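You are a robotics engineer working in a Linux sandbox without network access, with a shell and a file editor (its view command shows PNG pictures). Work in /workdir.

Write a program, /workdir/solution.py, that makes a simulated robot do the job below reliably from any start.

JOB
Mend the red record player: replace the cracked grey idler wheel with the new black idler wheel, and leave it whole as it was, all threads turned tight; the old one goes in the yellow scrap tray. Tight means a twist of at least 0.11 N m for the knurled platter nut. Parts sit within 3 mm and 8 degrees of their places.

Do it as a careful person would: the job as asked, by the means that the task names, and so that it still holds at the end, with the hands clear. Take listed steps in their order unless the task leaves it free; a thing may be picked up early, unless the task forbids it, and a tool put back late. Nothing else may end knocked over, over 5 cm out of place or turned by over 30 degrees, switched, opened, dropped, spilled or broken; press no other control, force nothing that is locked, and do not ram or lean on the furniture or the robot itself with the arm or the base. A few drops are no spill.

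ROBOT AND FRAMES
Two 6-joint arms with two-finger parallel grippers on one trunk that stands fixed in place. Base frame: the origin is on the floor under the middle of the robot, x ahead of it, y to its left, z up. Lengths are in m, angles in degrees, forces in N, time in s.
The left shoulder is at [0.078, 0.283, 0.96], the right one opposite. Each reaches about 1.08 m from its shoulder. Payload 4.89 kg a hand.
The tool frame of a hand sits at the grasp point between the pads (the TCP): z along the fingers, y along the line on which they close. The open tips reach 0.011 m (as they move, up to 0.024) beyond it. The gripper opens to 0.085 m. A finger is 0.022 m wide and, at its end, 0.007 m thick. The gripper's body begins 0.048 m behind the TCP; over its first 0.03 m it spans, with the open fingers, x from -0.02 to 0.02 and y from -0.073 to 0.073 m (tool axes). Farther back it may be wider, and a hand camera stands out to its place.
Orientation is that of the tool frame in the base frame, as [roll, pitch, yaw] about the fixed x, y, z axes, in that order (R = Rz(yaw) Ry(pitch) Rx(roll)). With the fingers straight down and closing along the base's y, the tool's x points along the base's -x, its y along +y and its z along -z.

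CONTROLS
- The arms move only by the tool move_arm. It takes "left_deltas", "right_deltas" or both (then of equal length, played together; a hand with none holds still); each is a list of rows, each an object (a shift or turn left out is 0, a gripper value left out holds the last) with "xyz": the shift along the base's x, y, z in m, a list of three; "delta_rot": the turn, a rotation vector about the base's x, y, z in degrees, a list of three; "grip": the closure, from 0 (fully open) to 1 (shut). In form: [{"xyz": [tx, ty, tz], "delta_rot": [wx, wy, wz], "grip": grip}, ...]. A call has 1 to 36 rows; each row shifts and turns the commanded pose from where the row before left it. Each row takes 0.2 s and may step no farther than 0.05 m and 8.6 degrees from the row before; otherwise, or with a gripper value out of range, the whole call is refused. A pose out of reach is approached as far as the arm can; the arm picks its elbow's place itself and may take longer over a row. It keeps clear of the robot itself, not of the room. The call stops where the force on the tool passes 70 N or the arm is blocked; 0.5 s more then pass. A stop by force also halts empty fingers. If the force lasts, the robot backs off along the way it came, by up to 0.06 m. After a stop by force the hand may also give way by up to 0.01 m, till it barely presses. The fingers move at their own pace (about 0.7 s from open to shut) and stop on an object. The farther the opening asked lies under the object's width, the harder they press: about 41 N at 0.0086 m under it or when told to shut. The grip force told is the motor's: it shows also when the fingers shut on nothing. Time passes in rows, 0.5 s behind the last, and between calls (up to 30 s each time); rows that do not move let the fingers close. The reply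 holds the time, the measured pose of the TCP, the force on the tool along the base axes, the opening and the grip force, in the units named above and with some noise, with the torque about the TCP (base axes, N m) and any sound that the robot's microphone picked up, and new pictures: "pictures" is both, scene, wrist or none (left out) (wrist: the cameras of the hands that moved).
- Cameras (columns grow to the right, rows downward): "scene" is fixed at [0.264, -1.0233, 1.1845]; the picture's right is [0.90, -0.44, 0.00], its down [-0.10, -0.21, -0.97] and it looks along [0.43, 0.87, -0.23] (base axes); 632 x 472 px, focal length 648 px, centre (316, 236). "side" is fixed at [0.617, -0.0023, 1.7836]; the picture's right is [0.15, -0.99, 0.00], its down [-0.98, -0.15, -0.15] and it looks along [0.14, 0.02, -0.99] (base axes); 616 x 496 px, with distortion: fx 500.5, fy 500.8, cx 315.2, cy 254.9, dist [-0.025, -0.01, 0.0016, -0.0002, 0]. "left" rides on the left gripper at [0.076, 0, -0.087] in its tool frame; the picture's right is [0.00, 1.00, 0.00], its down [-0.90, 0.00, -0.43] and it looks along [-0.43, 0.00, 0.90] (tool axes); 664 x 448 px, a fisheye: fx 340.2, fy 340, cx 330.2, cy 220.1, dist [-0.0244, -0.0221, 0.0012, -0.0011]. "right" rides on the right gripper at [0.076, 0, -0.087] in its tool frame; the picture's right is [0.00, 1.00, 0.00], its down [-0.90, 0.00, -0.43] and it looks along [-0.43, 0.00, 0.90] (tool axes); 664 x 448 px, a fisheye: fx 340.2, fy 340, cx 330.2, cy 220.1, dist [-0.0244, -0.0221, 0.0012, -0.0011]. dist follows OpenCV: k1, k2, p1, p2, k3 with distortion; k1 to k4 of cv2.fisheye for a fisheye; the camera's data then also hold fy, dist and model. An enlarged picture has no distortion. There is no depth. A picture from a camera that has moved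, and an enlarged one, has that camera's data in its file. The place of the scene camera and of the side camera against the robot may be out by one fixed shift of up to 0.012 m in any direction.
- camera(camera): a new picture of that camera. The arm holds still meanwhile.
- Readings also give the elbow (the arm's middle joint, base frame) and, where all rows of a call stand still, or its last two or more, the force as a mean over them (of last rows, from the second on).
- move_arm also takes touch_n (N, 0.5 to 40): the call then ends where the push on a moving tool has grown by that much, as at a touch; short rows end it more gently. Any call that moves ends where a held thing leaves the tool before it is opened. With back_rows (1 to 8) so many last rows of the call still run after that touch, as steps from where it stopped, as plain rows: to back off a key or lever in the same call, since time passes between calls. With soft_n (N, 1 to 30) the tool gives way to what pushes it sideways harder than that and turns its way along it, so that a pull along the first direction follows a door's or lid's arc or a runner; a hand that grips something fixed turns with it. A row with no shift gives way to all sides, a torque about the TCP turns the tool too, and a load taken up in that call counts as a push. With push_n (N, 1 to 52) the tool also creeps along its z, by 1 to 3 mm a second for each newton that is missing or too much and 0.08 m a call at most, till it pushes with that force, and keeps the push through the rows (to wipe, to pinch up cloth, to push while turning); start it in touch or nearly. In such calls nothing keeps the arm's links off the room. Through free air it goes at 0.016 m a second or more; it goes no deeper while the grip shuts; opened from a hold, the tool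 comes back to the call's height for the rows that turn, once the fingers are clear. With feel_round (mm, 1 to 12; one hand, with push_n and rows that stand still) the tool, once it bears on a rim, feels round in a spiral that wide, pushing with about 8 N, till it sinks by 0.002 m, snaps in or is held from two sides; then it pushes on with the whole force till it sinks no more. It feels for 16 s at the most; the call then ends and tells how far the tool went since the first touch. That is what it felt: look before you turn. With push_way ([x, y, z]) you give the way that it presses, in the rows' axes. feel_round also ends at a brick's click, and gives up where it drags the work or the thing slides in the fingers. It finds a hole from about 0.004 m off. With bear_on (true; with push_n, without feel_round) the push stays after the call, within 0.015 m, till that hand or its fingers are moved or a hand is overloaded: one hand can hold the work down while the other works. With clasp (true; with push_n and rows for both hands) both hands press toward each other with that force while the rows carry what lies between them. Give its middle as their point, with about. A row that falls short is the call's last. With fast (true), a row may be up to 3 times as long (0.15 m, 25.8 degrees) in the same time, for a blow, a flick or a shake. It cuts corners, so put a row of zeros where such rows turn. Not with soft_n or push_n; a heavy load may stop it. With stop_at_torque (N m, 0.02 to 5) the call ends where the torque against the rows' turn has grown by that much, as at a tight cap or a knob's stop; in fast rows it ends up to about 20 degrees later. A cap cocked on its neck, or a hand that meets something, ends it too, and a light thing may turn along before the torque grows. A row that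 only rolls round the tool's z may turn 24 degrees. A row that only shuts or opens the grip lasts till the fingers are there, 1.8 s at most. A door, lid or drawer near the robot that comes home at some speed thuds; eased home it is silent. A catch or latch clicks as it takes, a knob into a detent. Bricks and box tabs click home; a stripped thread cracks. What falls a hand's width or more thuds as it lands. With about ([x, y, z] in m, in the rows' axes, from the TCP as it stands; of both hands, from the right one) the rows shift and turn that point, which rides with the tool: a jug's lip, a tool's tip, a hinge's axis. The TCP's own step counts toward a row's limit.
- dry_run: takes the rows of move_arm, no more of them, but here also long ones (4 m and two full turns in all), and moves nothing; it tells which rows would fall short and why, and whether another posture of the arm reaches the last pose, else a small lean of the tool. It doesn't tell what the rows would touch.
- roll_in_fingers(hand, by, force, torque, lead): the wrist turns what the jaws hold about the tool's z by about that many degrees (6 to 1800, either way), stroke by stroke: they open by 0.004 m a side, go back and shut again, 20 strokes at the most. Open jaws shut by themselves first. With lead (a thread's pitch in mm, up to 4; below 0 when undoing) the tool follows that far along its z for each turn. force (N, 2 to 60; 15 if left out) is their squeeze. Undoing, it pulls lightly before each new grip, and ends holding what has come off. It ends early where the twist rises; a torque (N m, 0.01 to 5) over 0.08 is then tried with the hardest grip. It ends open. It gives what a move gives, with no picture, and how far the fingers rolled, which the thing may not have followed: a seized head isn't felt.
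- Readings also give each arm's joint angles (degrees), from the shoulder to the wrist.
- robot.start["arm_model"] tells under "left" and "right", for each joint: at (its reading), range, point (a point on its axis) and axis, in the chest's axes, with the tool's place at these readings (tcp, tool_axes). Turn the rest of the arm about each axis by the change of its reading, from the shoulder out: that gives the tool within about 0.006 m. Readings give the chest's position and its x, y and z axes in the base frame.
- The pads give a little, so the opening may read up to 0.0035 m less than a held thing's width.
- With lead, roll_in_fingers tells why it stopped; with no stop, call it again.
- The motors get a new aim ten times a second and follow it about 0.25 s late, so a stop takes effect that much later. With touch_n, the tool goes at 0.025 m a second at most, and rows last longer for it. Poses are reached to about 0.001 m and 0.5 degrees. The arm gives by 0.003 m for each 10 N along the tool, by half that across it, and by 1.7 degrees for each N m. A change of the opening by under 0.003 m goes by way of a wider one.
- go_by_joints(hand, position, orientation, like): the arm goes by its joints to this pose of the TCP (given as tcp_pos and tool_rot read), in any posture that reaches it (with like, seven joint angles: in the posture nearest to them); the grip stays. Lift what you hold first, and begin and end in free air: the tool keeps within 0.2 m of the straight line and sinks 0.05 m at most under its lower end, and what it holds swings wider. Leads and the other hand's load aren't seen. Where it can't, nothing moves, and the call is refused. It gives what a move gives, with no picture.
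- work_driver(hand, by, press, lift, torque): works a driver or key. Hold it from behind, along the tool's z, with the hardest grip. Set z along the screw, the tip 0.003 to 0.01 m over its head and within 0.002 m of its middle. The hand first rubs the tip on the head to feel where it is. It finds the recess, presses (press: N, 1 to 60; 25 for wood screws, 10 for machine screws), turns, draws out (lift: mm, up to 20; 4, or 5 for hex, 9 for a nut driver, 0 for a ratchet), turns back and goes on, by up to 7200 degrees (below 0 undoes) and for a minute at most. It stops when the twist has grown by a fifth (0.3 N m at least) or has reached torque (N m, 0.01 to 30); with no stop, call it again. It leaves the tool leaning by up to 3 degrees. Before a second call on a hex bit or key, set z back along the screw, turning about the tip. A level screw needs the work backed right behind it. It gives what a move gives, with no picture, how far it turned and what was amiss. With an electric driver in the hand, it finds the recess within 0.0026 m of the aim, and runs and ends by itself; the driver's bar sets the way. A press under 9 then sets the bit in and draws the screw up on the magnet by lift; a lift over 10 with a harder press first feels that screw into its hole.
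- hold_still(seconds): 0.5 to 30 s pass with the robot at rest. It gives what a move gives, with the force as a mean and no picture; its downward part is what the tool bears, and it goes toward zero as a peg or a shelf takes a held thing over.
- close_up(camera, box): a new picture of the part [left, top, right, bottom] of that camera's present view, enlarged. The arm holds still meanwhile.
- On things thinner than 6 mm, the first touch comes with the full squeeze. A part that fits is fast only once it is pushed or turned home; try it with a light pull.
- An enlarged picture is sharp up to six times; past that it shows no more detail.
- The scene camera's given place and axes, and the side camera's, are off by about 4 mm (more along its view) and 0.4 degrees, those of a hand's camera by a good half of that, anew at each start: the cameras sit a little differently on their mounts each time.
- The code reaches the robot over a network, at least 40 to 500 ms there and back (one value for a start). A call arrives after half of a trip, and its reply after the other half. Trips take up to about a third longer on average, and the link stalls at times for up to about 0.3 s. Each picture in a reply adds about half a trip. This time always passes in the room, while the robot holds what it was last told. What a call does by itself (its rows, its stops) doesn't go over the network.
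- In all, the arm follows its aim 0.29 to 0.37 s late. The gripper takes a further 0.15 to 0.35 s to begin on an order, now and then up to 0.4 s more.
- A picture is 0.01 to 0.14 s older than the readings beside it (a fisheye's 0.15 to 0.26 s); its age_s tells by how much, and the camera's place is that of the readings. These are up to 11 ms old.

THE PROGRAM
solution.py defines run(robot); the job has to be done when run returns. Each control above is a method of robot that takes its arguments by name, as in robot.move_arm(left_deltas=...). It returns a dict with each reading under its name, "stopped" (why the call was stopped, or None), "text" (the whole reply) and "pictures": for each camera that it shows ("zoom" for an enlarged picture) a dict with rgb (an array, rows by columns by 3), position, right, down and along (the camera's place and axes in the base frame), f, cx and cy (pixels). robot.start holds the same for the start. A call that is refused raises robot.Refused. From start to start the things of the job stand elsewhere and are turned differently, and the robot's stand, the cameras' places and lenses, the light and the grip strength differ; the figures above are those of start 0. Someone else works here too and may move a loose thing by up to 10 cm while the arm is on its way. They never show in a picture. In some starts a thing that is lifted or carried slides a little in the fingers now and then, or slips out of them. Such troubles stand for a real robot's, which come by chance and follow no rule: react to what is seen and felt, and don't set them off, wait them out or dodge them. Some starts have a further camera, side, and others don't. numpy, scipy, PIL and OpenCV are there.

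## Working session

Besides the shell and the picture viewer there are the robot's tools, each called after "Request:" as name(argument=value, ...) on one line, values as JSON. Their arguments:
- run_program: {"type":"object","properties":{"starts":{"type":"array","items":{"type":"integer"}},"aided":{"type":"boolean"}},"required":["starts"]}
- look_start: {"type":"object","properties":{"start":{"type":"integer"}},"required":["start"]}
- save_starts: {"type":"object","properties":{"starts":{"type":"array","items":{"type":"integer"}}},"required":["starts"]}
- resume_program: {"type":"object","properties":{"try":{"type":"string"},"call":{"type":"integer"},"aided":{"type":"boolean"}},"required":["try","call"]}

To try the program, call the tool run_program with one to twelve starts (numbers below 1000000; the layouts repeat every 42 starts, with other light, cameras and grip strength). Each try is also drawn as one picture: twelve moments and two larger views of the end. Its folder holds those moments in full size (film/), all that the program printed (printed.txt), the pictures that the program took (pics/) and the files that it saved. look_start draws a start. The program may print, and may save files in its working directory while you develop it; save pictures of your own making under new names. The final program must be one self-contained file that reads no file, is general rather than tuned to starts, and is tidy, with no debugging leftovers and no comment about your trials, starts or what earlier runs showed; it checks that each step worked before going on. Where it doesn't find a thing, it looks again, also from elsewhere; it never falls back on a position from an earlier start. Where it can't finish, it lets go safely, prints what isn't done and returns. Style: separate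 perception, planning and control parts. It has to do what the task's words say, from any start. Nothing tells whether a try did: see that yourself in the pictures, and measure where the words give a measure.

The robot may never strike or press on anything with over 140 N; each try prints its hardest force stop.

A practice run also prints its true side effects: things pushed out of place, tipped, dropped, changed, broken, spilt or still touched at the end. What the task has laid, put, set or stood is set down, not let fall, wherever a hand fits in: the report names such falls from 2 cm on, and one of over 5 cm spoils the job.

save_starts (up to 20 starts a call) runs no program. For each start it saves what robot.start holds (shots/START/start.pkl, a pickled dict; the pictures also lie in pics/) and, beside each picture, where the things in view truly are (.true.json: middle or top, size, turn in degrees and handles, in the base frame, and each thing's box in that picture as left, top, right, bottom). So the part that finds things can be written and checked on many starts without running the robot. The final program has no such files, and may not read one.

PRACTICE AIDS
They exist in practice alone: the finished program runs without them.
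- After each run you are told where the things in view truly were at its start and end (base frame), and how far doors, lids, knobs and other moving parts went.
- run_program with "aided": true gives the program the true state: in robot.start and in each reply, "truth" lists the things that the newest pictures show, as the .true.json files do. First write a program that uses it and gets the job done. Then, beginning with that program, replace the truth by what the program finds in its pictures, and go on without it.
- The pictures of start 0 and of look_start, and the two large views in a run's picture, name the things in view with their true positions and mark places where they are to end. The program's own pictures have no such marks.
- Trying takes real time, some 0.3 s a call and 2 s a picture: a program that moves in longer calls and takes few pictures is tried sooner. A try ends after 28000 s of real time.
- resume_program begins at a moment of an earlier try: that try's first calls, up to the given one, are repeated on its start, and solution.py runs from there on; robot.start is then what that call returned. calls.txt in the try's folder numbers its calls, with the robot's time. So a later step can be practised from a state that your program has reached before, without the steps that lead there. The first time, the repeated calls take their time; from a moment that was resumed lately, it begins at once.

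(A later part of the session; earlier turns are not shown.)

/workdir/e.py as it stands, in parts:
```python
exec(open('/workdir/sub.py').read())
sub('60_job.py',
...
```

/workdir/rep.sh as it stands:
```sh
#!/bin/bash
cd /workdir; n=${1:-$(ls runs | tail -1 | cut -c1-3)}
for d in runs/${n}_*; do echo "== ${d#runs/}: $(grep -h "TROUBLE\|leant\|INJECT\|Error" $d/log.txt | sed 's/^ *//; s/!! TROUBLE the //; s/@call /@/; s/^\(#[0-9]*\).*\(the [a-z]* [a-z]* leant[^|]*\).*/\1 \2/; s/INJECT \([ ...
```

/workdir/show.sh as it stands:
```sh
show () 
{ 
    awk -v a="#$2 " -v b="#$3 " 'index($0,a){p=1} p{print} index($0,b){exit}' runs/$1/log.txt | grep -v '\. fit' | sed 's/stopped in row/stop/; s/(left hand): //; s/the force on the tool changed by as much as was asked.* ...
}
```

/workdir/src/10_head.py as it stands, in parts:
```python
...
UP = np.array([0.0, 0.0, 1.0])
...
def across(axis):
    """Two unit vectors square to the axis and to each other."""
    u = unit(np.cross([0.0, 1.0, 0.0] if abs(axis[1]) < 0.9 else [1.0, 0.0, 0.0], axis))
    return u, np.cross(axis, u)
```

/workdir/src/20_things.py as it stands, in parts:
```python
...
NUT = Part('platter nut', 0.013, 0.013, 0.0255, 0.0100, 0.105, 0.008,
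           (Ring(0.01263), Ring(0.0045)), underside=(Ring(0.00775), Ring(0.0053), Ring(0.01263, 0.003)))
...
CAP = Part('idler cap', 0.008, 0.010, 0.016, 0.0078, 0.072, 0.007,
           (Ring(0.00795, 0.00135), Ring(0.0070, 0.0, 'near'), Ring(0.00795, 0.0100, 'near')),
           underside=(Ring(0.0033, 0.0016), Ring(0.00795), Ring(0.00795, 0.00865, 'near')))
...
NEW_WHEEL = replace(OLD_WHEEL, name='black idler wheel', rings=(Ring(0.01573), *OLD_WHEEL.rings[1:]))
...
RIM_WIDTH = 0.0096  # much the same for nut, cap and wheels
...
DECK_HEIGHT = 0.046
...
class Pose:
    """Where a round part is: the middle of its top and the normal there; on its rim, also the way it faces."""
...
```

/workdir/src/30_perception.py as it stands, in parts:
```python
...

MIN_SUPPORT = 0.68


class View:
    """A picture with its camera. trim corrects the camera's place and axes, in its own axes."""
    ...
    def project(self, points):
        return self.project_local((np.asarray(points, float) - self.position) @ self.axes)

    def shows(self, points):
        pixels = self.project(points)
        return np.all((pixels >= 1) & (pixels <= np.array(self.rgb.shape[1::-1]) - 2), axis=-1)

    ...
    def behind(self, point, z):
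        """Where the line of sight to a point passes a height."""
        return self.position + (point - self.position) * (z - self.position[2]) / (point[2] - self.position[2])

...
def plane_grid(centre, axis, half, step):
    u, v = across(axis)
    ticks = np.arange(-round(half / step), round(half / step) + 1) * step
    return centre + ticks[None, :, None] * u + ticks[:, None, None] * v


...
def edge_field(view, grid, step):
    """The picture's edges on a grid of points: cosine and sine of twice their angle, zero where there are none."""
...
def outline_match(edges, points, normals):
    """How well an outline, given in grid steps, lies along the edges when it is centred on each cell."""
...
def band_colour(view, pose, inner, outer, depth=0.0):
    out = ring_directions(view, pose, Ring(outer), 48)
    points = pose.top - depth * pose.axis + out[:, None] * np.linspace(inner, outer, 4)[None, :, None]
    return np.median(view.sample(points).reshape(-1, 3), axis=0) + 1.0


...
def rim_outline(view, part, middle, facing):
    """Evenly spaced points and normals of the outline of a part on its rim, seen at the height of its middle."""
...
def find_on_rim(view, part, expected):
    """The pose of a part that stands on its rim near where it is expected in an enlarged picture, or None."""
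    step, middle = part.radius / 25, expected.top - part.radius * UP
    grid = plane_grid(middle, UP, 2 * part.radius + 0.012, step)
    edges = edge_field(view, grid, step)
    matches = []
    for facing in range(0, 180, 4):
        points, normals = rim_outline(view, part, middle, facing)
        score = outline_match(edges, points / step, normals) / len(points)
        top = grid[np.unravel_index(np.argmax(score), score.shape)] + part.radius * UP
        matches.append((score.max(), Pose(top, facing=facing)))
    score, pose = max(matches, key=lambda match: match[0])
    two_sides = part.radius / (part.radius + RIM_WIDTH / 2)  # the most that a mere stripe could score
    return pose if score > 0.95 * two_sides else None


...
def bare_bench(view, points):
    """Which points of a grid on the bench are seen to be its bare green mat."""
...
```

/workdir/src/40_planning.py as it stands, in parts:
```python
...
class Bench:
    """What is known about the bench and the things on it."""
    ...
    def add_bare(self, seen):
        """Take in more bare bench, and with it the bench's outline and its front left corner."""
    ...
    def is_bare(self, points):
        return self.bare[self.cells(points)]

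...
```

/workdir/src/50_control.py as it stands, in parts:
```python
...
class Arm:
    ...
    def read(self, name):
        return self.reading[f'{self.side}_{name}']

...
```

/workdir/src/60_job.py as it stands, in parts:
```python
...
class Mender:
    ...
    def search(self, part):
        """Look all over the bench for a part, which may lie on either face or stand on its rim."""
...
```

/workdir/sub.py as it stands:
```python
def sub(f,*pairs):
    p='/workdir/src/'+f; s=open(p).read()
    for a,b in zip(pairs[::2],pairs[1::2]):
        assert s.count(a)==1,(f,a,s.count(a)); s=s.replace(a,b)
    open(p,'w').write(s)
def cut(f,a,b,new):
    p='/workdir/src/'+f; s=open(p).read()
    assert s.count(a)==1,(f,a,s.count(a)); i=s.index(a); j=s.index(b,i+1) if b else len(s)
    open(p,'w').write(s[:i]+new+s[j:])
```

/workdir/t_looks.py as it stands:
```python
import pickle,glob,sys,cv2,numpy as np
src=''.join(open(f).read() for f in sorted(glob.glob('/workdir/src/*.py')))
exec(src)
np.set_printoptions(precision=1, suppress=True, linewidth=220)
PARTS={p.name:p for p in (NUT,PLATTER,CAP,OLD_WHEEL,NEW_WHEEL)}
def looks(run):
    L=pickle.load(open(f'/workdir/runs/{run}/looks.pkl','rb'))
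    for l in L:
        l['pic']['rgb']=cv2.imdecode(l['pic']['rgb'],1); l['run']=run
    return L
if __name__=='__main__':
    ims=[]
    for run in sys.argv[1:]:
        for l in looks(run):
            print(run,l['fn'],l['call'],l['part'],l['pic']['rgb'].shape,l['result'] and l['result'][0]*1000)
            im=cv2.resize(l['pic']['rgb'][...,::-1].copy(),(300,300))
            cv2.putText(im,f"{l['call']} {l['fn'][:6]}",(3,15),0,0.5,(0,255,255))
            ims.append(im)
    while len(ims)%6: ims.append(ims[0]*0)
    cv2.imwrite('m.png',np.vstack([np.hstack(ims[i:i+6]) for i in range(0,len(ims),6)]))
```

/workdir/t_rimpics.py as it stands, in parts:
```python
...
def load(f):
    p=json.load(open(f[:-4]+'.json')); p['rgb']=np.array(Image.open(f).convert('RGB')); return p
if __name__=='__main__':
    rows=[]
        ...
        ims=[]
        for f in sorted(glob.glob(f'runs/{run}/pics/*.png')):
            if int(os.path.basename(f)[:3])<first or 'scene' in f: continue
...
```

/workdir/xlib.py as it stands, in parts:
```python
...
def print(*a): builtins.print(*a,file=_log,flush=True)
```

Request:
run_program(starts=[5,18,27,2], aided=true)

```text
start 5: the program ran to its end; ended at 850 s after 422 calls; force stops 0; side effects: none; picture: runs/032_start5/film.png
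truly, at the start (base frame, m): red record player middle [0.818, 0.167, 0.78], turned -80.0 degrees; black idler wheel middle [0.956, -0.163, 0.742], turned -101.0 degrees; record platter middle [0.812, 0.199, 0.802], turned -80.0 degrees; knurled platter nut middle [0.812, 0.199, 0.828], turned -80.0 degrees; player scrap top [0.732, -0.154, 0.734], turned -111.0 degrees; yellow scrap tray middle [0.732, -0.154, 0.744], turned -111.0 degrees
truly, at the end (base frame, m): red record player middle [0.818, 0.167, 0.78], turned -80.0 degrees; black idler wheel middle [0.779, 0.151, 0.787], turned 119.0 degrees; record platter middle [0.813, 0.199, 0.802], turned -80.0 degrees; knurled platter nut middle [0.663, 0.001, 0.742], turned 0.0 degrees; cracked grey idler wheel middle [0.736, -0.155, 0.738], turned -131.0 degrees; player scrap top [0.732, -0.154, 0.734], turned -111.0 degrees; yellow scrap tray middle [0.732, -0.154, 0.744], turned -111.0 degrees
Stopped: the platter nut is not where it was. Not done: start the platter nut on its thread; turn the platter nut tight.

start 18: the program ran to its end; ended at 1235 s after 565 calls; force stops 0; side effects: none; picture: runs/032_start18/film.png
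truly, at the start (base frame, m): red record player middle [0.869, 0.094, 0.78], turned -96.0 degrees; black idler wheel middle [1.04, -0.162, 0.734], turned 163.0 degrees; record platter middle [0.872, 0.126, 0.802], turned -96.0 degrees; knurled platter nut middle [0.872, 0.126, 0.828], turned -96.0 degrees; player scrap top [0.772, -0.241, 0.734], turned -102.0 degrees; yellow scrap tray middle [0.772, -0.241, 0.744], turned -102.0 degrees
truly, at the end (base frame, m): red record player middle [0.869, 0.094, 0.78], turned -96.0 degrees; black idler wheel middle [0.751, 0.3, 0.752], turned 170.0 degrees; record platter middle [0.872, 0.126, 0.802], turned -96.0 degrees; knurled platter nut middle [0.711, 0.217, 0.742], turned 163.0 degrees; player scrap top [0.772, -0.241, 0.734], turned -102.0 degrees; yellow scrap tray middle [0.772, -0.241, 0.744], turned -102.0 degrees
Stopped: the platter nut is not where it was. Not done: find it; take off the platter; take off the idler cap; rim; find it; lay the grey idler wheel in the scrap tray; put on the black idler wheel; press on the idler cap; put on the platter; start the platter nut on its thread; turn the platter nut tight.

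start 27: the program ran to its end; ended at 823 s after 378 calls; force stops 0; side effects: none; picture: runs/032_start27/film.png
truly, at the start (base frame, m): red record player middle [0.913, 0.291, 0.78], turned -79.0 degrees; black idler wheel middle [1.021, -0.122, 0.743], turned 71.0 degrees; record platter middle [0.906, 0.322, 0.802], turned -79.0 degrees; knurled platter nut middle [0.906, 0.322, 0.828], turned -79.0 degrees; player scrap top [0.79, -0.038, 0.734], turned -98.0 degrees; yellow scrap tray middle [0.79, -0.038, 0.744], turned -98.0 degrees
truly, at the end (base frame, m): red record player middle [0.913, 0.291, 0.78], turned -79.0 degrees; black idler wheel middle [0.797, 0.636, 0.752], turned 51.0 degrees; record platter middle [0.906, 0.322, 0.802], turned -79.0 degrees; knurled platter nut middle [0.906, 0.322, 0.828], turned -79.0 degrees; player scrap top [0.79, -0.038, 0.734], turned -98.0 degrees
Stopped: the black idler wheel is not in sight. Not done: find it; take off the platter nut; rim; find it; take off the platter; take off the idler cap; rim; find it; lay the grey idler wheel in the scrap tray; put on the black idler wheel; press on the idler cap; put on the platter; start the platter nut on its thread; turn the platter nut tight.

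start 2: the program ran to its end; ended at 653 s after 376 calls; force stops 0; side effects: none; picture: runs/032_start2/film.png
truly, at the start (base frame, m): red record player middle [0.877, 0.137, 0.78], turned -46.0 degrees; black idler wheel middle [0.967, -0.117, 0.734], turned -116.0 degrees; record platter middle [0.855, 0.16, 0.802], turned -46.0 degrees; knurled platter nut middle [0.855, 0.16, 0.828], turned -46.0 degrees; player scrap top [0.767, -0.233, 0.734], turned -113.0 degrees; yellow scrap tray middle [0.767, -0.233, 0.744], turned -113.0 degrees
truly, at the end (base frame, m): red record player middle [0.877, 0.137, 0.78], turned -46.0 degrees; black idler wheel middle [0.741, 0.529, 0.751], turned -170.0 degrees; record platter middle [0.855, 0.16, 0.802], turned -46.0 degrees; knurled platter nut middle [0.855, 0.16, 0.828], turned -46.0 degrees; player scrap top [0.767, -0.233, 0.734], turned -113.0 degrees; yellow scrap tray middle [0.767, -0.233, 0.744], turned -113.0 degrees
Stopped: the black idler wheel is not in sight. Not done: find it; take off the platter nut; rim; find it; take off the platter; take off the idler cap; rim; find it; lay the grey idler wheel in the scrap tray; put on the black idler wheel; press on the idler cap; put on the platter; start the platter nut on its thread; turn the platter nut tight.
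```

```bash
cd /workdir; ./rep.sh 032; grep . runs/032_*/printed.txt; for d in runs/032_*; do echo $d; grep -h "= note_if_on_rim\|HARNESS R\|> lay_flat" $d/log.txt | sed 's/^ *//' | cut -c1-60 | tr '\n' ';'; echo; done
```

```text
== 032_start18: platter nut is not where it was @210;platter nut is not in sight @280;platter nut is not where it was @349;platter nut is not in sight @418;platter nut is not where it was @490;platter nut is not where it was @562;
== 032_start2: black idler wheel lies where no hand can take it @104;black idler wheel is not in sight @156;black idler wheel is not in sight @211;black idler wheel is not in sight @266;black idler wheel is not in sight @320;black idler wheel is not in sight @375;
== 032_start27: black idler wheel is not where it was @105;black idler wheel is not in sight @160;black idler wheel is not where it was @213;black idler wheel is not in sight @268;black idler wheel is not where it was @322;black idler wheel is not in sight @377;
== 032_start5: black idler wheel is not where it was @229;idler cap is not where it was @264;idler cap lay upside down @303;platter nut is not where it was @335;platter nut is not where it was @338;platter nut is not where it was @358;platter nut is not where it was @379;platter nut is not where it was @400;platter nut is not where it was @420;
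runs/032_start18/printed.txt:Stopped: the platter nut is not where it was. Not done: find it; take off the platter; take off the idler cap; rim; find it; lay the grey idler wheel in the scrap tray; put on the black idler wheel; press on the idler cap; put on the platter; start the platter nut on its thread; turn the platter nut tight.
runs/032_start2/printed.txt:Stopped: the black idler wheel is not in sight. Not done: find it; take off the platter nut; rim; find it; take off the platter; take off the idler cap; rim; find it; lay the grey idler wheel in the scrap tray; put on the black idler wheel; press on the idler cap; put on the platter; start the platter nut on its thread; turn the platter nut tight.
runs/032_start27/printed.txt:Stopped: the black idler wheel is not in sight. Not done: find it; take off the platter nut; rim; find it; take off the platter; take off the idler cap; rim; find it; lay the grey idler wheel in the scrap tray; put on the black idler wheel; press on the idler cap; put on the platter; start the platter nut on its thread; turn the platter nut tight.
runs/032_start5/printed.txt:Stopped: the platter nut is not where it was. Not done: start the platter nut on its thread; turn the platter nut tight.
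runs/032_start18
HARNESS RIM black idler wheel;HARNESS RIM platter nut;= note_if_on_rim True;> lay_flat platter nut;= note_if_on_rim False;= note_if_on_rim True;> lay_flat platter nut;= note_if_on_rim False;= note_if_on_rim True;> lay_flat platter nut;= note_if_on_rim True;> lay_flat platter nut;
runs/032_start2
HARNESS RIM black idler wheel;= note_if_on_rim True;> lay_flat black idler wheel;= note_if_on_rim False;= note_if_on_rim False;= note_if_on_rim False;= note_if_on_rim False;= note_if_on_rim False;
runs/032_start27
HARNESS RIM black idler wheel;= note_if_on_rim True;> lay_flat black idler wheel;= note_if_on_rim False;= note_if_on_rim True;> lay_flat black idler wheel;= note_if_on_rim False;= note_if_on_rim True;> lay_flat black idler wheel;= note_if_on_rim False;
runs/032_start5
HARNESS RIM black idler wheel;HARNESS RIM platter nut;HARNESS RIM idler cap;= note_if_on_rim True;> lay_flat black idler wheel;= note_if_on_rim True;> lay_flat idler cap;= note_if_on_rim True;> lay_flat platter nut;= note_if_on_rim False;= note_if_on_rim False;= note_if_on_rim False;= note_if_on_rim False;
```

```bash
cd /workdir; . ./show.sh; show 032_start5 333 338 170; echo; show 032_start18 208 210 170; grep -B3 -A3 "= note_if_on_rim True" runs/032_start18/log.txt | head -12 | cut -c1-170; echo; grep -A9 "= note_if_on_rim True" runs/032_start27/log.txt | head -12| cut -c1-170;  grep -A6 "= note_if_on_rim True" runs/032_start2/log.txt | cut -c1-170; head -5 runs/032_start5/calls.txt | cut -c1-200; grep -n "^33[3-8]\b" runs/032_start5/calls.txt | cut -c1-160
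```

```text
    #333 t687 l 16  F[663.2  -2.4 793.6] y10 t15 f [0.5, -0.3, 0.3] tz -0.03 gap 39.4  
    > look_closely left platter nut P[666.    9.5 745.7] t15.3
     #334 close_up {'camera': 'left', 'box': [268, 181, 386, 299]}
        T knurled platter nut [0.663, 0.001, 0.742] [0.726, 0.759]
     = follow_part None
    > lose left platter nut P[666.    9.5 745.7] t15.3
     #335 close_up {'camera': 'left', 'box': [255, 168, 399, 312]}
        T knurled platter nut [0.663, 0.001, 0.742] [0.726, 0.759]
     > note_if_on_rim platter nut [[., P[666.    9.5 745.7] t15.3]]
     = note_if_on_rim True
    !! TROUBLE the platter nut is not where it was @call 335
> free_hands
 #336 t689 l 2  F[663.3  -2.4 812.8] y10 t15 f [-0.4, 0.0, 0.2] tz -0.02 gap 39.4  
> start_nut
 > take platter nut
  > bring_within_reach platter nut
   > lay_flat platter nut
    > take platter nut (rim)
     > bring_within_reach platter nut (rim)
     > pick left platter nut (rim) .
      > approach left platter nut (rim) .
       #337 t691 l 8  F[664.7   2.2 799.5] y-2 t0 f [0.2, 0.0, 0.2] tz 0.0 gap 26.9  
       > look_closely left platter nut (rim) P[664.3   1.8 755.8] t0.0 f88
        #338 close_up {'camera': 'left', 'box': [271, 173, 385, 287]}

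   #208 close_up {'camera': 'right', 'box': [413, 36, 479, 102]}
   = recognise_part None
  > note_if_on_rim platter nut [[., P[777.6  45.2 793.8] t0.0], [., P[778.  -44.6 747.3] t0.0], [., P[1009.   198.4  747.3] t0.0]]
  = note_if_on_rim True
 > lay_flat platter nut
  > take platter nut (rim)
   > bring_within_reach platter nut (rim)
   > pick left platter nut (rim) .
    > approach left platter nut (rim) .
     #209 t465 l 14  F[712.8 218.3 797.7] y-18 t0 f [-0.5, 0.1, -0.6] tz 0.02 gap 27.0  
     > look_closely left platter nut (rim) P[713.4 219.2 755.8] t0.0 f72
      #210 close_up {'camera': 'left', 'box': [277, 176, 392, 291]}
    . fit P[ 880.9 -298.5  737.5] t27.0 support 0.24
   = recognise_part None
  > note_if_on_rim platter nut [[., P[777.6  45.2 793.8] t0.0], [., P[778.  -44.6 747.3] t0.0], [., P[1009.   198.4  747.3] t0.0]]
  = note_if_on_rim True
 > lay_flat platter nut
  > take platter nut (rim)
   > bring_within_reach platter nut (rim)
--
    . fit P[1133.8 -331.8  746.6] t27.3 support 0.26
   = recognise_part None
  > note_if_on_rim platter nut [[., P[777.9  44.8 793.8] t0.0], [., P[778.4 -45.3 747.3] t0.0], [., P[804.4 219.7 747.3] t0.0]]
  = note_if_on_rim True

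  = note_if_on_rim True
 > lay_flat black idler wheel
  > take black idler wheel (rim)
   > bring_within_reach black idler wheel (rim)
   > pick left black idler wheel (rim) .
    > approach left black idler wheel (rim) .
     #104 t251 l 15  F[803.4 386.5 864.7] y-74 t0 f [0.5, -0.7, -0.6] tz -0.01 gap 23.8  
     > look_closely left black idler wheel (rim) P[801.9 384.5 819.7] t0.0 f16
      #105 close_up {'camera': 'left', 'box': [257, 155, 399, 298]}
     > lose left black idler wheel (rim) P[801.9 384.5 819.7] t0.0 f16
--
  = note_if_on_rim True
  = note_if_on_rim True
 > lay_flat black idler wheel
  > take black idler wheel (rim)
   > bring_within_reach black idler wheel (rim)
    > pick left black idler wheel (rim) .
     > approach left black idler wheel (rim) .
      !! TROUBLE the black idler wheel lies where no hand can take it @call 104
1 3.4 s move_arm
2 3.5 s camera
3 4.5 s close_up
4 7.2 s move_arm
5 9.6 s move_arm
333:333 686.9 s move_arm
334:334 687.0 s close_up
335:335 687.3 s close_up
336:336 688.7 s move_arm
337:337 691.1 s move_arm
338:338 691.2 s close_up
```

```bash
cd /workdir; cat > t_rim2.py <<'E'
from t_rimpics import *
def pic_of(run,call):
    calls=[l.split() for l in open(f'runs/{run}/calls.txt')]
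    n=sum(c[-1] in('close_up','camera') for c in calls[:call])
    fs=[f for f in sorted(glob.glob(f'runs/{run}/pics/*.png'),key=lambda f:int(os.path.basename(f).split('_')[0])) if not os.path.basename(f).startswith('000')]
    return load(fs[n-1])
def scores(view,part,expected):
    step, middle = part.radius / 25, expected.top - part.radius * UP
    grid = plane_grid(middle, UP, 2 * part.radius + 0.012, step); edges = edge_field(view, grid, step); m=[]
    for facing in range(0, 180, 4):
        points, normals = rim_outline(view, part, middle, facing)
        score = outline_match(edges, points / step, normals) / len(points)
        m.append((score.max(), grid[np.unravel_index(np.argmax(score), score.shape)], facing))
    return max(m,key=lambda x:x[0])
if __name__=='__main__':
    ims=[]
    for run,call,part,c in (('032_start5',335,NUT,[.663,.001,.743]),('032_start5',338,NUT,[.663,.001,.743]),('032_start5',358,NUT,[.663,.001,.743]),('032_start18',210,NUT,[.711,.217,.743]),('032_start5',229,NEW_WHEEL,[.671,.336,.752]),('032_start5',232,NEW_WHEEL,[.671,.336,.752]),('032_start5',264,CAP,[.667,.444,.738]),('032_start27',105,NEW_WHEEL,[.802,.3845,.798])):
        v=View(pic_of(run,call)); s,m,f=scores(v,part,Pose(np.array(c)+part.radius*UP)); print(run,call,round(s,2),m*1000,f)
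        im=v.rgb[...,::-1].copy(); pts,_=rim_outline(v,part,m,f)
        for q in v.project(m+pts@np.array(across(UP)))[::3]: cv2.circle(im,tuple(np.round(q).astype(int)),2,(0,0,255),-1)
        im=cv2.resize(im,(380,380),interpolation=cv2.INTER_AREA); cv2.putText(im,'%s %d %.2f'%(run,call,s),(3,15),0,0.5,(0,255,255)); ims.append(im)
    cv2.imwrite('m.png',np.vstack([np.hstack(ims[:4]),np.hstack(ims[4:])]))
E
python3 t_rim2.py
```

```text
032_start5 335 0.72 [662.5   3.6 743. ] 84
032_start5 338 0.65 [663.    4.6 743. ] 92
032_start5 358 0.74 [662.5   3.1 743. ] 88
032_start18 210 0.63 [712.  214.9 743. ] 72
032_start5 229 0.83 [663.1 336.  752. ] 84
032_start5 232 0.81 [665.7 336.9 752. ] 80
032_start5 264 0.71 [666.  456.8 738. ] 84
032_start27 105 0.67 [801.1 372.2 798. ] 8
```

View /workdir/m.png

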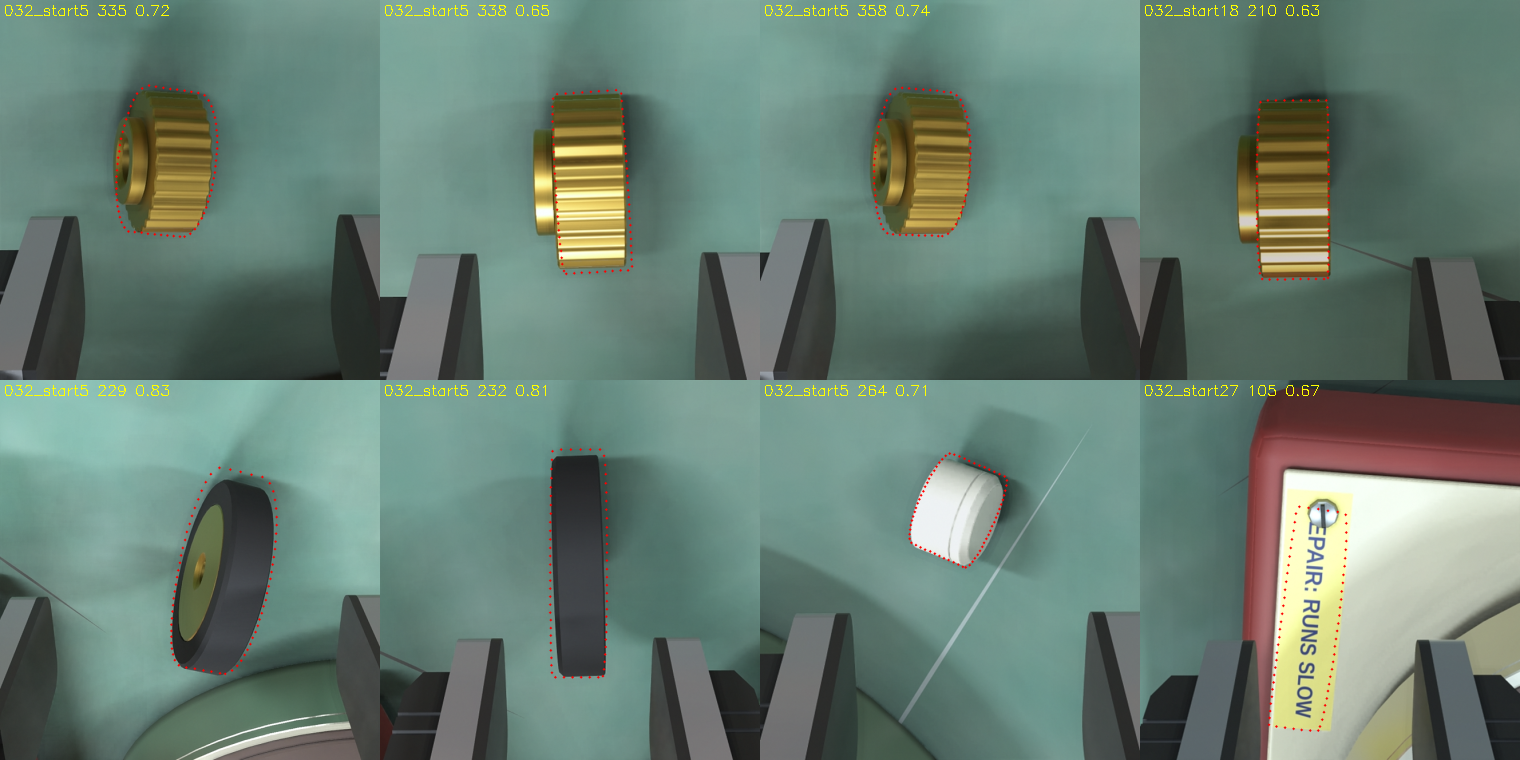

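```bash
cd /workdir; python3 - <<'E'
exec(open('/workdir/sub.py').read())
sub('30_perception.py', 'MIN_SUPPORT = 0.68\n', 'MIN_SUPPORT = 0.68\nMIN_RIM_MATCH = 0.57\n',
'''    two_sides = part.radius / (part.radius + RIM_WIDTH / 2)  # the most that a mere stripe could score
    return pose if score > 0.95 * two_sides else None
''','''    rim = band_colour(view, pose, 0.001, 0.003)
    has_its_colour = rim[2] < 0.7 * rim[0] if part.name == NUT.name else rim.max() < 1.35 * rim.min()
    return pose if score > MIN_RIM_MATCH and has_its_colour else None
''')
E
cat > t_rim3.py <<'E'
from t_rim2 import *
CASES.update({'032_start18':(NUT,[0.711,0.217,0.742],0),'032_start2':(NEW_WHEEL,[0.741,0.529,0.751],0),'032_start27':(NEW_WHEEL,[0.797,0.636,0.752],0),'031_start0':(NEW_WHEEL,[0.769,0.535,0.752],0)})
for run,(part,c,first) in CASES.items():
    c=np.array(c); S=[]; L=[l for l in looks(run) if l['fn']=='recognise_part' and l['part']==part.name and not l['result']]
    last=L[-1]['call']; L=[l for l in L if l['call']>last-66]
    for l in L:
        v=View(l['pic'],l['trim']); g=l['expected'][0]
        for z in (0.73,0.73+DECK_HEIGHT):
            e=Pose(v.behind(g,z+part.radius)+part.radius*UP); p=find_on_rim(v,part,e)
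            if p: S.append((p.top,scores(v,part,e)[0]))
    votes=[sum(s for b,s in S if np.linalg.norm(a-b)<0.008) for a,_ in S]
    print(run,part.name,len(L),c*1000)
    seen=[]
    for k in np.argsort(votes)[::-1]:
        if all(np.linalg.norm(S[k][0]-q)>0.008 for q in seen): seen.append(S[k][0]); print('    ',S[k][0]*1000,'votes %.2f score %.2f'%(votes[k],S[k][1]), 'TRUE' if np.linalg.norm(S[k][0]-c-part.radius*UP)<0.012 else '')
        if len(seen)>5: break
E
python3 t_rim3.py
```

```text
030_start1 platter nut 40 [728. 339. 742.]
     [726.2 338.  756. ] votes 3.15 score 0.81 TRUE
     [731.8 252.  802. ] votes 1.37 score 0.73 
     [814.1 -35.1 802. ] votes 1.20 score 0.59 
     [749.  219.7 756. ] votes 0.75 score 0.75 
     [ 929.1 -435.7  802. ] votes 0.73 score 0.73 
     [ 983.5 -429.3  756. ] votes 0.72 score 0.72 
030_start22 platter nut 39 [876.  63. 742.]
     [876.3  63.4 756. ] votes 1.57 score 0.83 TRUE
     [981.2 526.7 802. ] votes 1.22 score 0.62 
     [ 807.4 -100.3  802. ] votes 0.79 score 0.79 
     [797.2 -42.7 802. ] votes 0.78 score 0.78 
     [775.2 -97.4 802. ] votes 0.76 score 0.76 
     [739.2 200.5 756. ] votes 0.73 score 0.73 
030_start4 black idler wheel 28 [ 831. -114.  751.]
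     [1100.7  489.5  820. ] votes 1.55 score 0.78 
     [1153.6  471.4  774. ] votes 1.51 score 0.76 
     [1113.3  315.7  820. ] votes 0.69 score 0.69 
     [1170.5  334.3  774. ] votes 0.67 score 0.67 
     [798.3 262.5 774. ] votes 0.62 score 0.62 
     [944.2  29.4 820. ] votes 0.60 score 0.60 
030_start28 idler cap 37 [747.  87. 786.]
     [764.9  59.  746. ] votes 0.71 score 0.71 
     [1052.  -143.6  746. ] votes 0.69 score 0.69 
     [ 891.4 -212.1  792. ] votes 0.67 score 0.67 
     [748.1  87.1 792. ] votes 0.66 score 0.66 TRUE
     [1064.7 -269.   792. ] votes 0.61 score 0.61 
     [1011.3 -127.5  792. ] votes 0.60 score 0.60 
027_start12 idler cap 39 [667. 495. 738.]
     [660.6 495.  746. ] votes 2.68 score 0.86 TRUE
     [811.1 453.8 746. ] votes 1.30 score 0.67 
     [1033.8 -226.3  746. ] votes 0.69 score 0.69 
     [ 893.4 -210.2  792. ] votes 0.67 score 0.67 
     [819.5 -11.9 792. ] votes 0.63 score 0.63 
     [1003.5 -226.3  792. ] votes 0.61 score 0.61 
032_start18 platter nut 38 [711. 217. 742.]
     [926.5  -4.1 802. ] votes 1.34 score 0.74 
     [713.1 218.9 756. ] votes 0.84 score 0.84 TRUE
     [802.6  76.6 756. ] votes 0.65 score 0.65 
     [1001.9  414.2  802. ] votes 0.65 score 0.65 
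     [942.  -49.3 756. ] votes 0.64 score 0.64 
     [942.6  25.5 756. ] votes 0.62 score 0.62 
032_start2 black idler wheel 33 [741. 529. 751.]
     [933.5  26.2 820. ] votes 0.77 score 0.77 
     [996.1  84.  774. ] votes 0.76 score 0.76 
     [842.1  60.3 774. ] votes 0.75 score 0.75 
     [928.  135.6 774. ] votes 0.71 score 0.71 
     [817.3   0.8 820. ] votes 0.71 score 0.71 
     [993.6 109.4 820. ] votes 0.68 score 0.68 
032_start27 black idler wheel 31 [797. 636. 752.]
     [847.4 -67.  774. ] votes 1.33 score 0.68 
     [994.1 339.4 774. ] votes 0.68 score 0.68 
     [933.3 316.5 820. ] votes 0.67 score 0.67 
     [1043.5  417.3  774. ] votes 0.60 score 0.60 
     [922.9 415.5 820. ] votes 0.59 score 0.59 
     [1047.4  213.4  774. ] votes 0.59 score 0.59 
031_start0 black idler wheel 34 [769. 535. 752.]
     [998.3 214.3 774. ] votes 0.73 score 0.73 
     [939.2 170.2 820. ] votes 0.72 score 0.72 
     [1093.9 -310.   820. ] votes 0.68 score 0.68 
     [1147.9 -328.4  774. ] votes 0.66 score 0.66 
     [930.3 137.6 820. ] votes 0.59 score 0.59 
     [863.3  95.5 774. ] votes 0.59 score 0.59 
```

```bash
cd /workdir; cat > t_carve.py <<'E'
from t_rim2 import *
from scipy import ndimage
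CASES.update({'032_start18':(NUT,[0.711,0.217,0.742],0),'032_start2':(NEW_WHEEL,[0.741,0.529,0.751],0),'032_start27':(NEW_WHEEL,[0.797,0.636,0.752],0),'031_start0':(NEW_WHEEL,[0.769,0.535,0.752],0)})
del CASES['030_start28']
ims=[]
for run,(part,c,first) in CASES.items():
    c=np.array(c); L=looks(run); trims={}
    txt=open(f'runs/{run}/log.txt').read()
    import re
    trims['right']=np.array([float(x) for x in re.search(r'right trim \[(.*?)\]',txt).group(1).split()])/1000
    trims['left']=[l for l in L if l['fn']=='follow_part'][3]['trim']
    fs=[f for f in sorted(glob.glob(f'runs/{run}/pics/*.png'),key=lambda f:int(os.path.basename(f).split('_')[0])) if 'left' in f or 'right' in f]
    V=[View(load(f),trims['left' if 'left' in f else 'right']) for f in fs]
    b=Bench()
    for v in V: b.add_bare(bare_bench(v,b.grid))
    views=V[-13:]
    grid=plane_grid(np.array([0.85,0.1,0.73+part.radius]),UP,0.7,0.002)
    shown=sum(v.shows(grid).astype(int) for v in views)
    solid=b.is_bare(grid)&(shown>=3)&~np.any([bare_bench(v,grid) for v in views],0)
    op=cv2.morphologyEx(solid.astype(np.uint8),cv2.MORPH_OPEN,np.ones((3,3),np.uint8))
    n,lab,st,cen=cv2.connectedComponentsWithStats(op)
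    out=[(int(st[i,4]*4),(grid[int(cen[i,1]),int(cen[i,0])][:2]*1000).round().tolist()) for i in range(1,n)]
    print(run,part.name,c*1000,'want',round(2*part.radius*RIM_WIDTH*1e6),sorted(out,reverse=True)[:9])
    im=np.dstack([b.is_bare(grid)*70,b.is_bare(grid)*70+solid*100,op*255]).astype(np.uint8)
    i=np.unravel_index(np.argmin(np.linalg.norm(grid[...,:2]-c[:2],axis=-1)),solid.shape); cv2.circle(im,(int(i[1]),int(i[0])),18,(255,255,0))
    ims.append(im[60:680,200:560])
cv2.imwrite('m.png',np.vstack([np.hstack(ims[:4]),np.hstack(ims[4:])]))
E
python3 t_carve.py
```

```text
030_start1 platter nut [728. 339. 742.] want 250 [(12640, [1312.0, 538.0]), (4880, [1080.0, 174.0]), (4016, [1310.0, 20.0]), (3784, [1120.0, -222.0]), (2056, [1076.0, 508.0]), (1644, [1522.0, -188.0]), (1516, [1264.0, -234.0]), (832, [766.0, -100.0]), (820, [766.0, 28.0])]
030_start22 platter nut [876.  63. 742.] want 250 [(11252, [1244.0, 500.0]), (4408, [1014.0, -380.0]), (3824, [1068.0, 66.0]), (3564, [1502.0, 214.0]), (3452, [1228.0, -368.0]), (1984, [746.0, 260.0]), (1688, [816.0, 56.0]), (1424, [1018.0, 428.0]), (1132, [1528.0, 108.0])]Traceback (most recent call last):
  File "/workdir/t_carve.py", line 11, in <module>
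    trims['left']=[l for l in L if l['fn']=='follow_part'][3]['trim']
                  ~~~~~~~~~~~~~~~~~~~~~~~~~~~~~~~~~~~~~~~~^^^
IndexError: list index out of range
```

View /workdir/m.png

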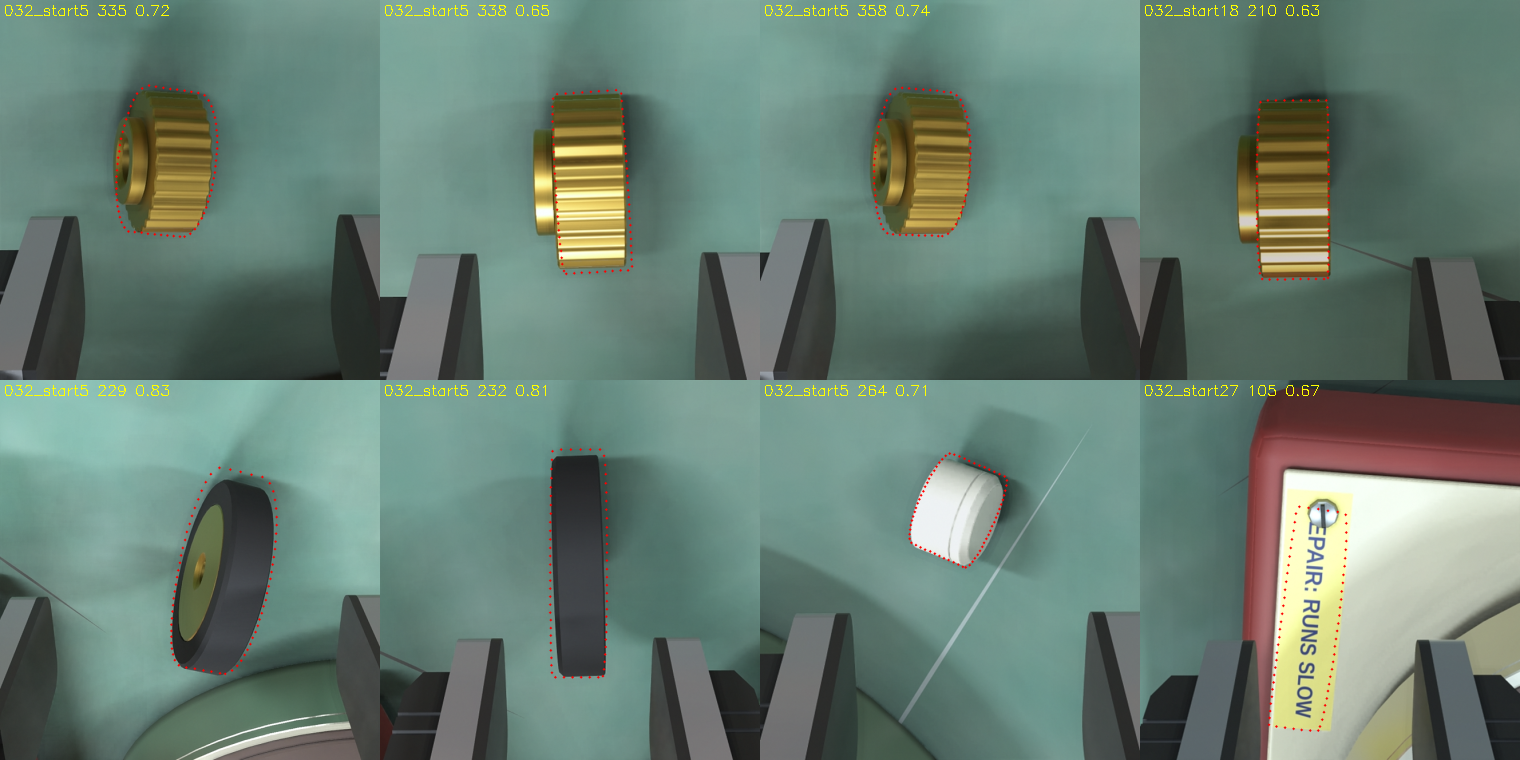

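```bash
cd /workdir && ls && wc -l src/*.py && cat build.sh && cat src/10_head.py src/20_things.py
```

```text
__pycache__
build.sh
dev0.py
dev1.py
dev2.py
e.py
flip.py
hook.py
inj.sh
inject.py
lint.py
m.png
m_scene.png
mont.py
ov.py
pics
rep.sh
rim.py
runs
shots
show.sh
solution.py
solution_023.py
src
src_bak021
src_bak023
src_bak024
src_bak027
src_bak029
src_bak030
start0
sub.py
t_cap.py
t_cap2.py
t_carve.py
t_coarse.py
t_eval.py
t_fine.py
t_looks.py
t_neg.py
t_plan.py
t_radii.py
t_reach.py
t_rec.py
t_rim.py
t_rim2.py
t_rim3.py
t_rimpics.py
t_show.py
t_u2.py
t_under.py
t_urad.py
t_wall.py
t_wrist.py
t_wrist2.py
truth.py
xlib.py
   53 src/10_head.py
  114 src/20_things.py
  374 src/30_perception.py
  365 src/40_planning.py
  141 src/50_control.py
  549 src/60_job.py
 1596 total
#!/bin/bash
cd /workdir; cat src/*.py > solution.py; [ "$1" = final ] || cat hook.py >> solution.py; python -m py_compile solution.py && python lint.py; date
"""Replace the idler wheel of the red record player.

The left hand does the repair: nut off, platter off, cap off, worn wheel into the
scrap tray, new wheel on, then cap, platter and nut back. The right hand brings the
new wheel within its reach. The file has four parts: what is known about the things,
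perception, planning and control; the job itself comes last.
"""
from dataclasses import dataclass, field, replace
from functools import cached_property
from itertools import chain, product

import cv2
import numpy as np
from scipy.optimize import least_squares
from scipy.spatial.transform import Rotation

UP = np.array([0.0, 0.0, 1.0])


def unit(v):
    return np.asarray(v, float) / np.linalg.norm(v)


def at_height(point, z):
    return np.array([point[0], point[1], z])


def heading(degrees):
    return np.array([np.cos(np.radians(degrees)), np.sin(np.radians(degrees)), 0.0])


def leaning(direction, degrees):
    """The vertical, tipped back so that fingers set against it point out along the direction."""
    return UP * np.cos(np.radians(degrees)) - heading(direction) * np.sin(np.radians(degrees))


def bearing(v):
    return float(np.degrees(np.arctan2(v[1], v[0])))


def angle_between(a, b):
    return float(np.degrees(np.arccos(np.clip(unit(a) @ unit(b), -1.0, 1.0))))


def flat_distance(a, b):
    return float(np.hypot(a[0] - b[0], a[1] - b[1]))


def across(axis):
    """Two unit vectors square to the axis and to each other."""
    u = unit(np.cross([0.0, 1.0, 0.0] if abs(axis[1]) < 0.9 else [1.0, 0.0, 0.0], axis))
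    return u, np.cross(axis, u)


# =============================================================================
# The things: sizes in metres, heights above the bench
# =============================================================================

@dataclass(frozen=True)
class Ring:
    """A circular edge of a part. side tells which half of it a camera sees well."""
    radius: float
    depth: float = 0.0
    side: str = 'all'


@dataclass(frozen=True)
class Part:
    name: str
    radius: float
    height: float
    width: float    # between the pads
    bite: float     # how far below its top the fingertips go
    seat: float     # height of its top when it is mounted
    entry: float    # how far above its seat it meets the pin or spindle
    rings: tuple
    weight: float = 0.0
    underside: tuple = ()   # its rings when it lies upside down; the first shows only then
    on_rim: bool = False

    @cached_property
    def edgewise(self):
        """The part as the fingers meet it when it stands on its rim."""
        return replace(self, height=2 * self.radius, width=self.height, bite=min(1.5 * self.radius, 0.016), on_rim=True)


NUT = Part('platter nut', 0.013, 0.013, 0.0255, 0.0100, 0.105, 0.008,
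           (Ring(0.01263), Ring(0.0045)), underside=(Ring(0.00775), Ring(0.0053), Ring(0.01263, 0.003)))
PLATTER = Part('platter', 0.085, 0.037, 0.0376, 0.0115, 0.091, 0.045,
               (Ring(0.0188), Ring(0.0045)), weight=3.7)
CAP = Part('idler cap', 0.008, 0.010, 0.016, 0.0078, 0.072, 0.007,
           (Ring(0.00795, 0.00135), Ring(0.0070, 0.0, 'near'), Ring(0.00795, 0.0100, 'near')),
           underside=(Ring(0.0033, 0.0016), Ring(0.00795), Ring(0.00795, 0.00865, 'near')))
OLD_WHEEL = Part('grey idler wheel', 0.022, 0.009, 0.044, 0.0080, 0.061, 0.017,
                 (Ring(0.0160), Ring(0.0045), Ring(0.0219, 0.0003, 'far')))
NEW_WHEEL = replace(OLD_WHEEL, name='black idler wheel', rings=(Ring(0.01573), *OLD_WHEEL.rings[1:]))

PLATTER_MAT = Ring(0.0825, 0.0137)
RIM_WIDTH = 0.0096  # much the same for nut, cap and wheels
THREAD_PITCH = 0.00125
NOMINAL_BENCH_HEIGHT = 0.73
BOARD_HEIGHT = 0.009
TRAY_HALF, TRAY_HEIGHT, TRAY_FLOOR = np.array([0.065, 0.055]), 0.028, 0.004

# The player, in axes along its edges that start at the spindle.
DECK_HEIGHT = 0.046
DECK_CENTRE, DECK_HALF = np.array([0.0325, 0.0]), np.array([0.1285, 0.100])
IDLER_PIN = np.array([0.042, -0.042])
PLAYER_BLOCKS = (  # centre, half sizes, rounding, top
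    ((0.032, 0.0), (0.135, 0.108), 0.0, DECK_HEIGHT),   # case
    ((0.126, 0.005), (0.016, 0.082), 0.0, 0.100),       # tone arm
    ((0.098, -0.082), (0.0, 0.0), 0.012, 0.058),        # speed knob
    ((0.047, -0.0165), (0.0, 0.0), 0.003, 0.063),       # motor shaft
    ((0.042, -0.042), (0.0, 0.0), 0.003, 0.068),        # idler pin
    ((0.0, 0.0), (0.0, 0.0), 0.009, 0.056),             # spindle collar
    ((0.0, 0.0), (0.0, 0.0), 0.004, 0.100),             # spindle
)


@dataclass
class Pose:
    """Where a round part is: the middle of its top and the normal there; on its rim, also the way it faces."""
    top: np.ndarray
    axis: np.ndarray = field(default_factory=UP.copy)
    upside_down: bool = False
    facing: float = 0.0

    @property
    def tilt(self):
        return angle_between(self.axis, UP)

    def shifted(self, by):
        return Pose(self.top + by, self.axis)


@dataclass
class Frame:
    """A pose of the tool."""
    position: np.ndarray
    rotation: Rotation

    def shifted(self, by):
        return Frame(self.position + by, self.rotation)

    def to_base(self, pose):
        return Pose(self.position + self.rotation.apply(pose.top), self.rotation.apply(pose.axis))

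    def to_tool(self, pose):
        back = self.rotation.inv()
        return Pose(back.apply(pose.top - self.position), back.apply(pose.axis))


@dataclass
class Layout:
    """Axes on the bench: those of the player or of the tray."""
    origin: np.ndarray
    yaw: float

    def point(self, local, z=0.0):
        local = np.asarray(local, float)
        flat = local[..., :1] * heading(self.yaw) + local[..., 1:] * heading(self.yaw + 90)
        return at_height(self.origin, z) + flat

    def local(self, points):
        offset = np.asarray(points)[..., :2] - self.origin[:2]
        return offset @ np.array([heading(self.yaw)[:2], heading(self.yaw + 90)[:2]]).T
```

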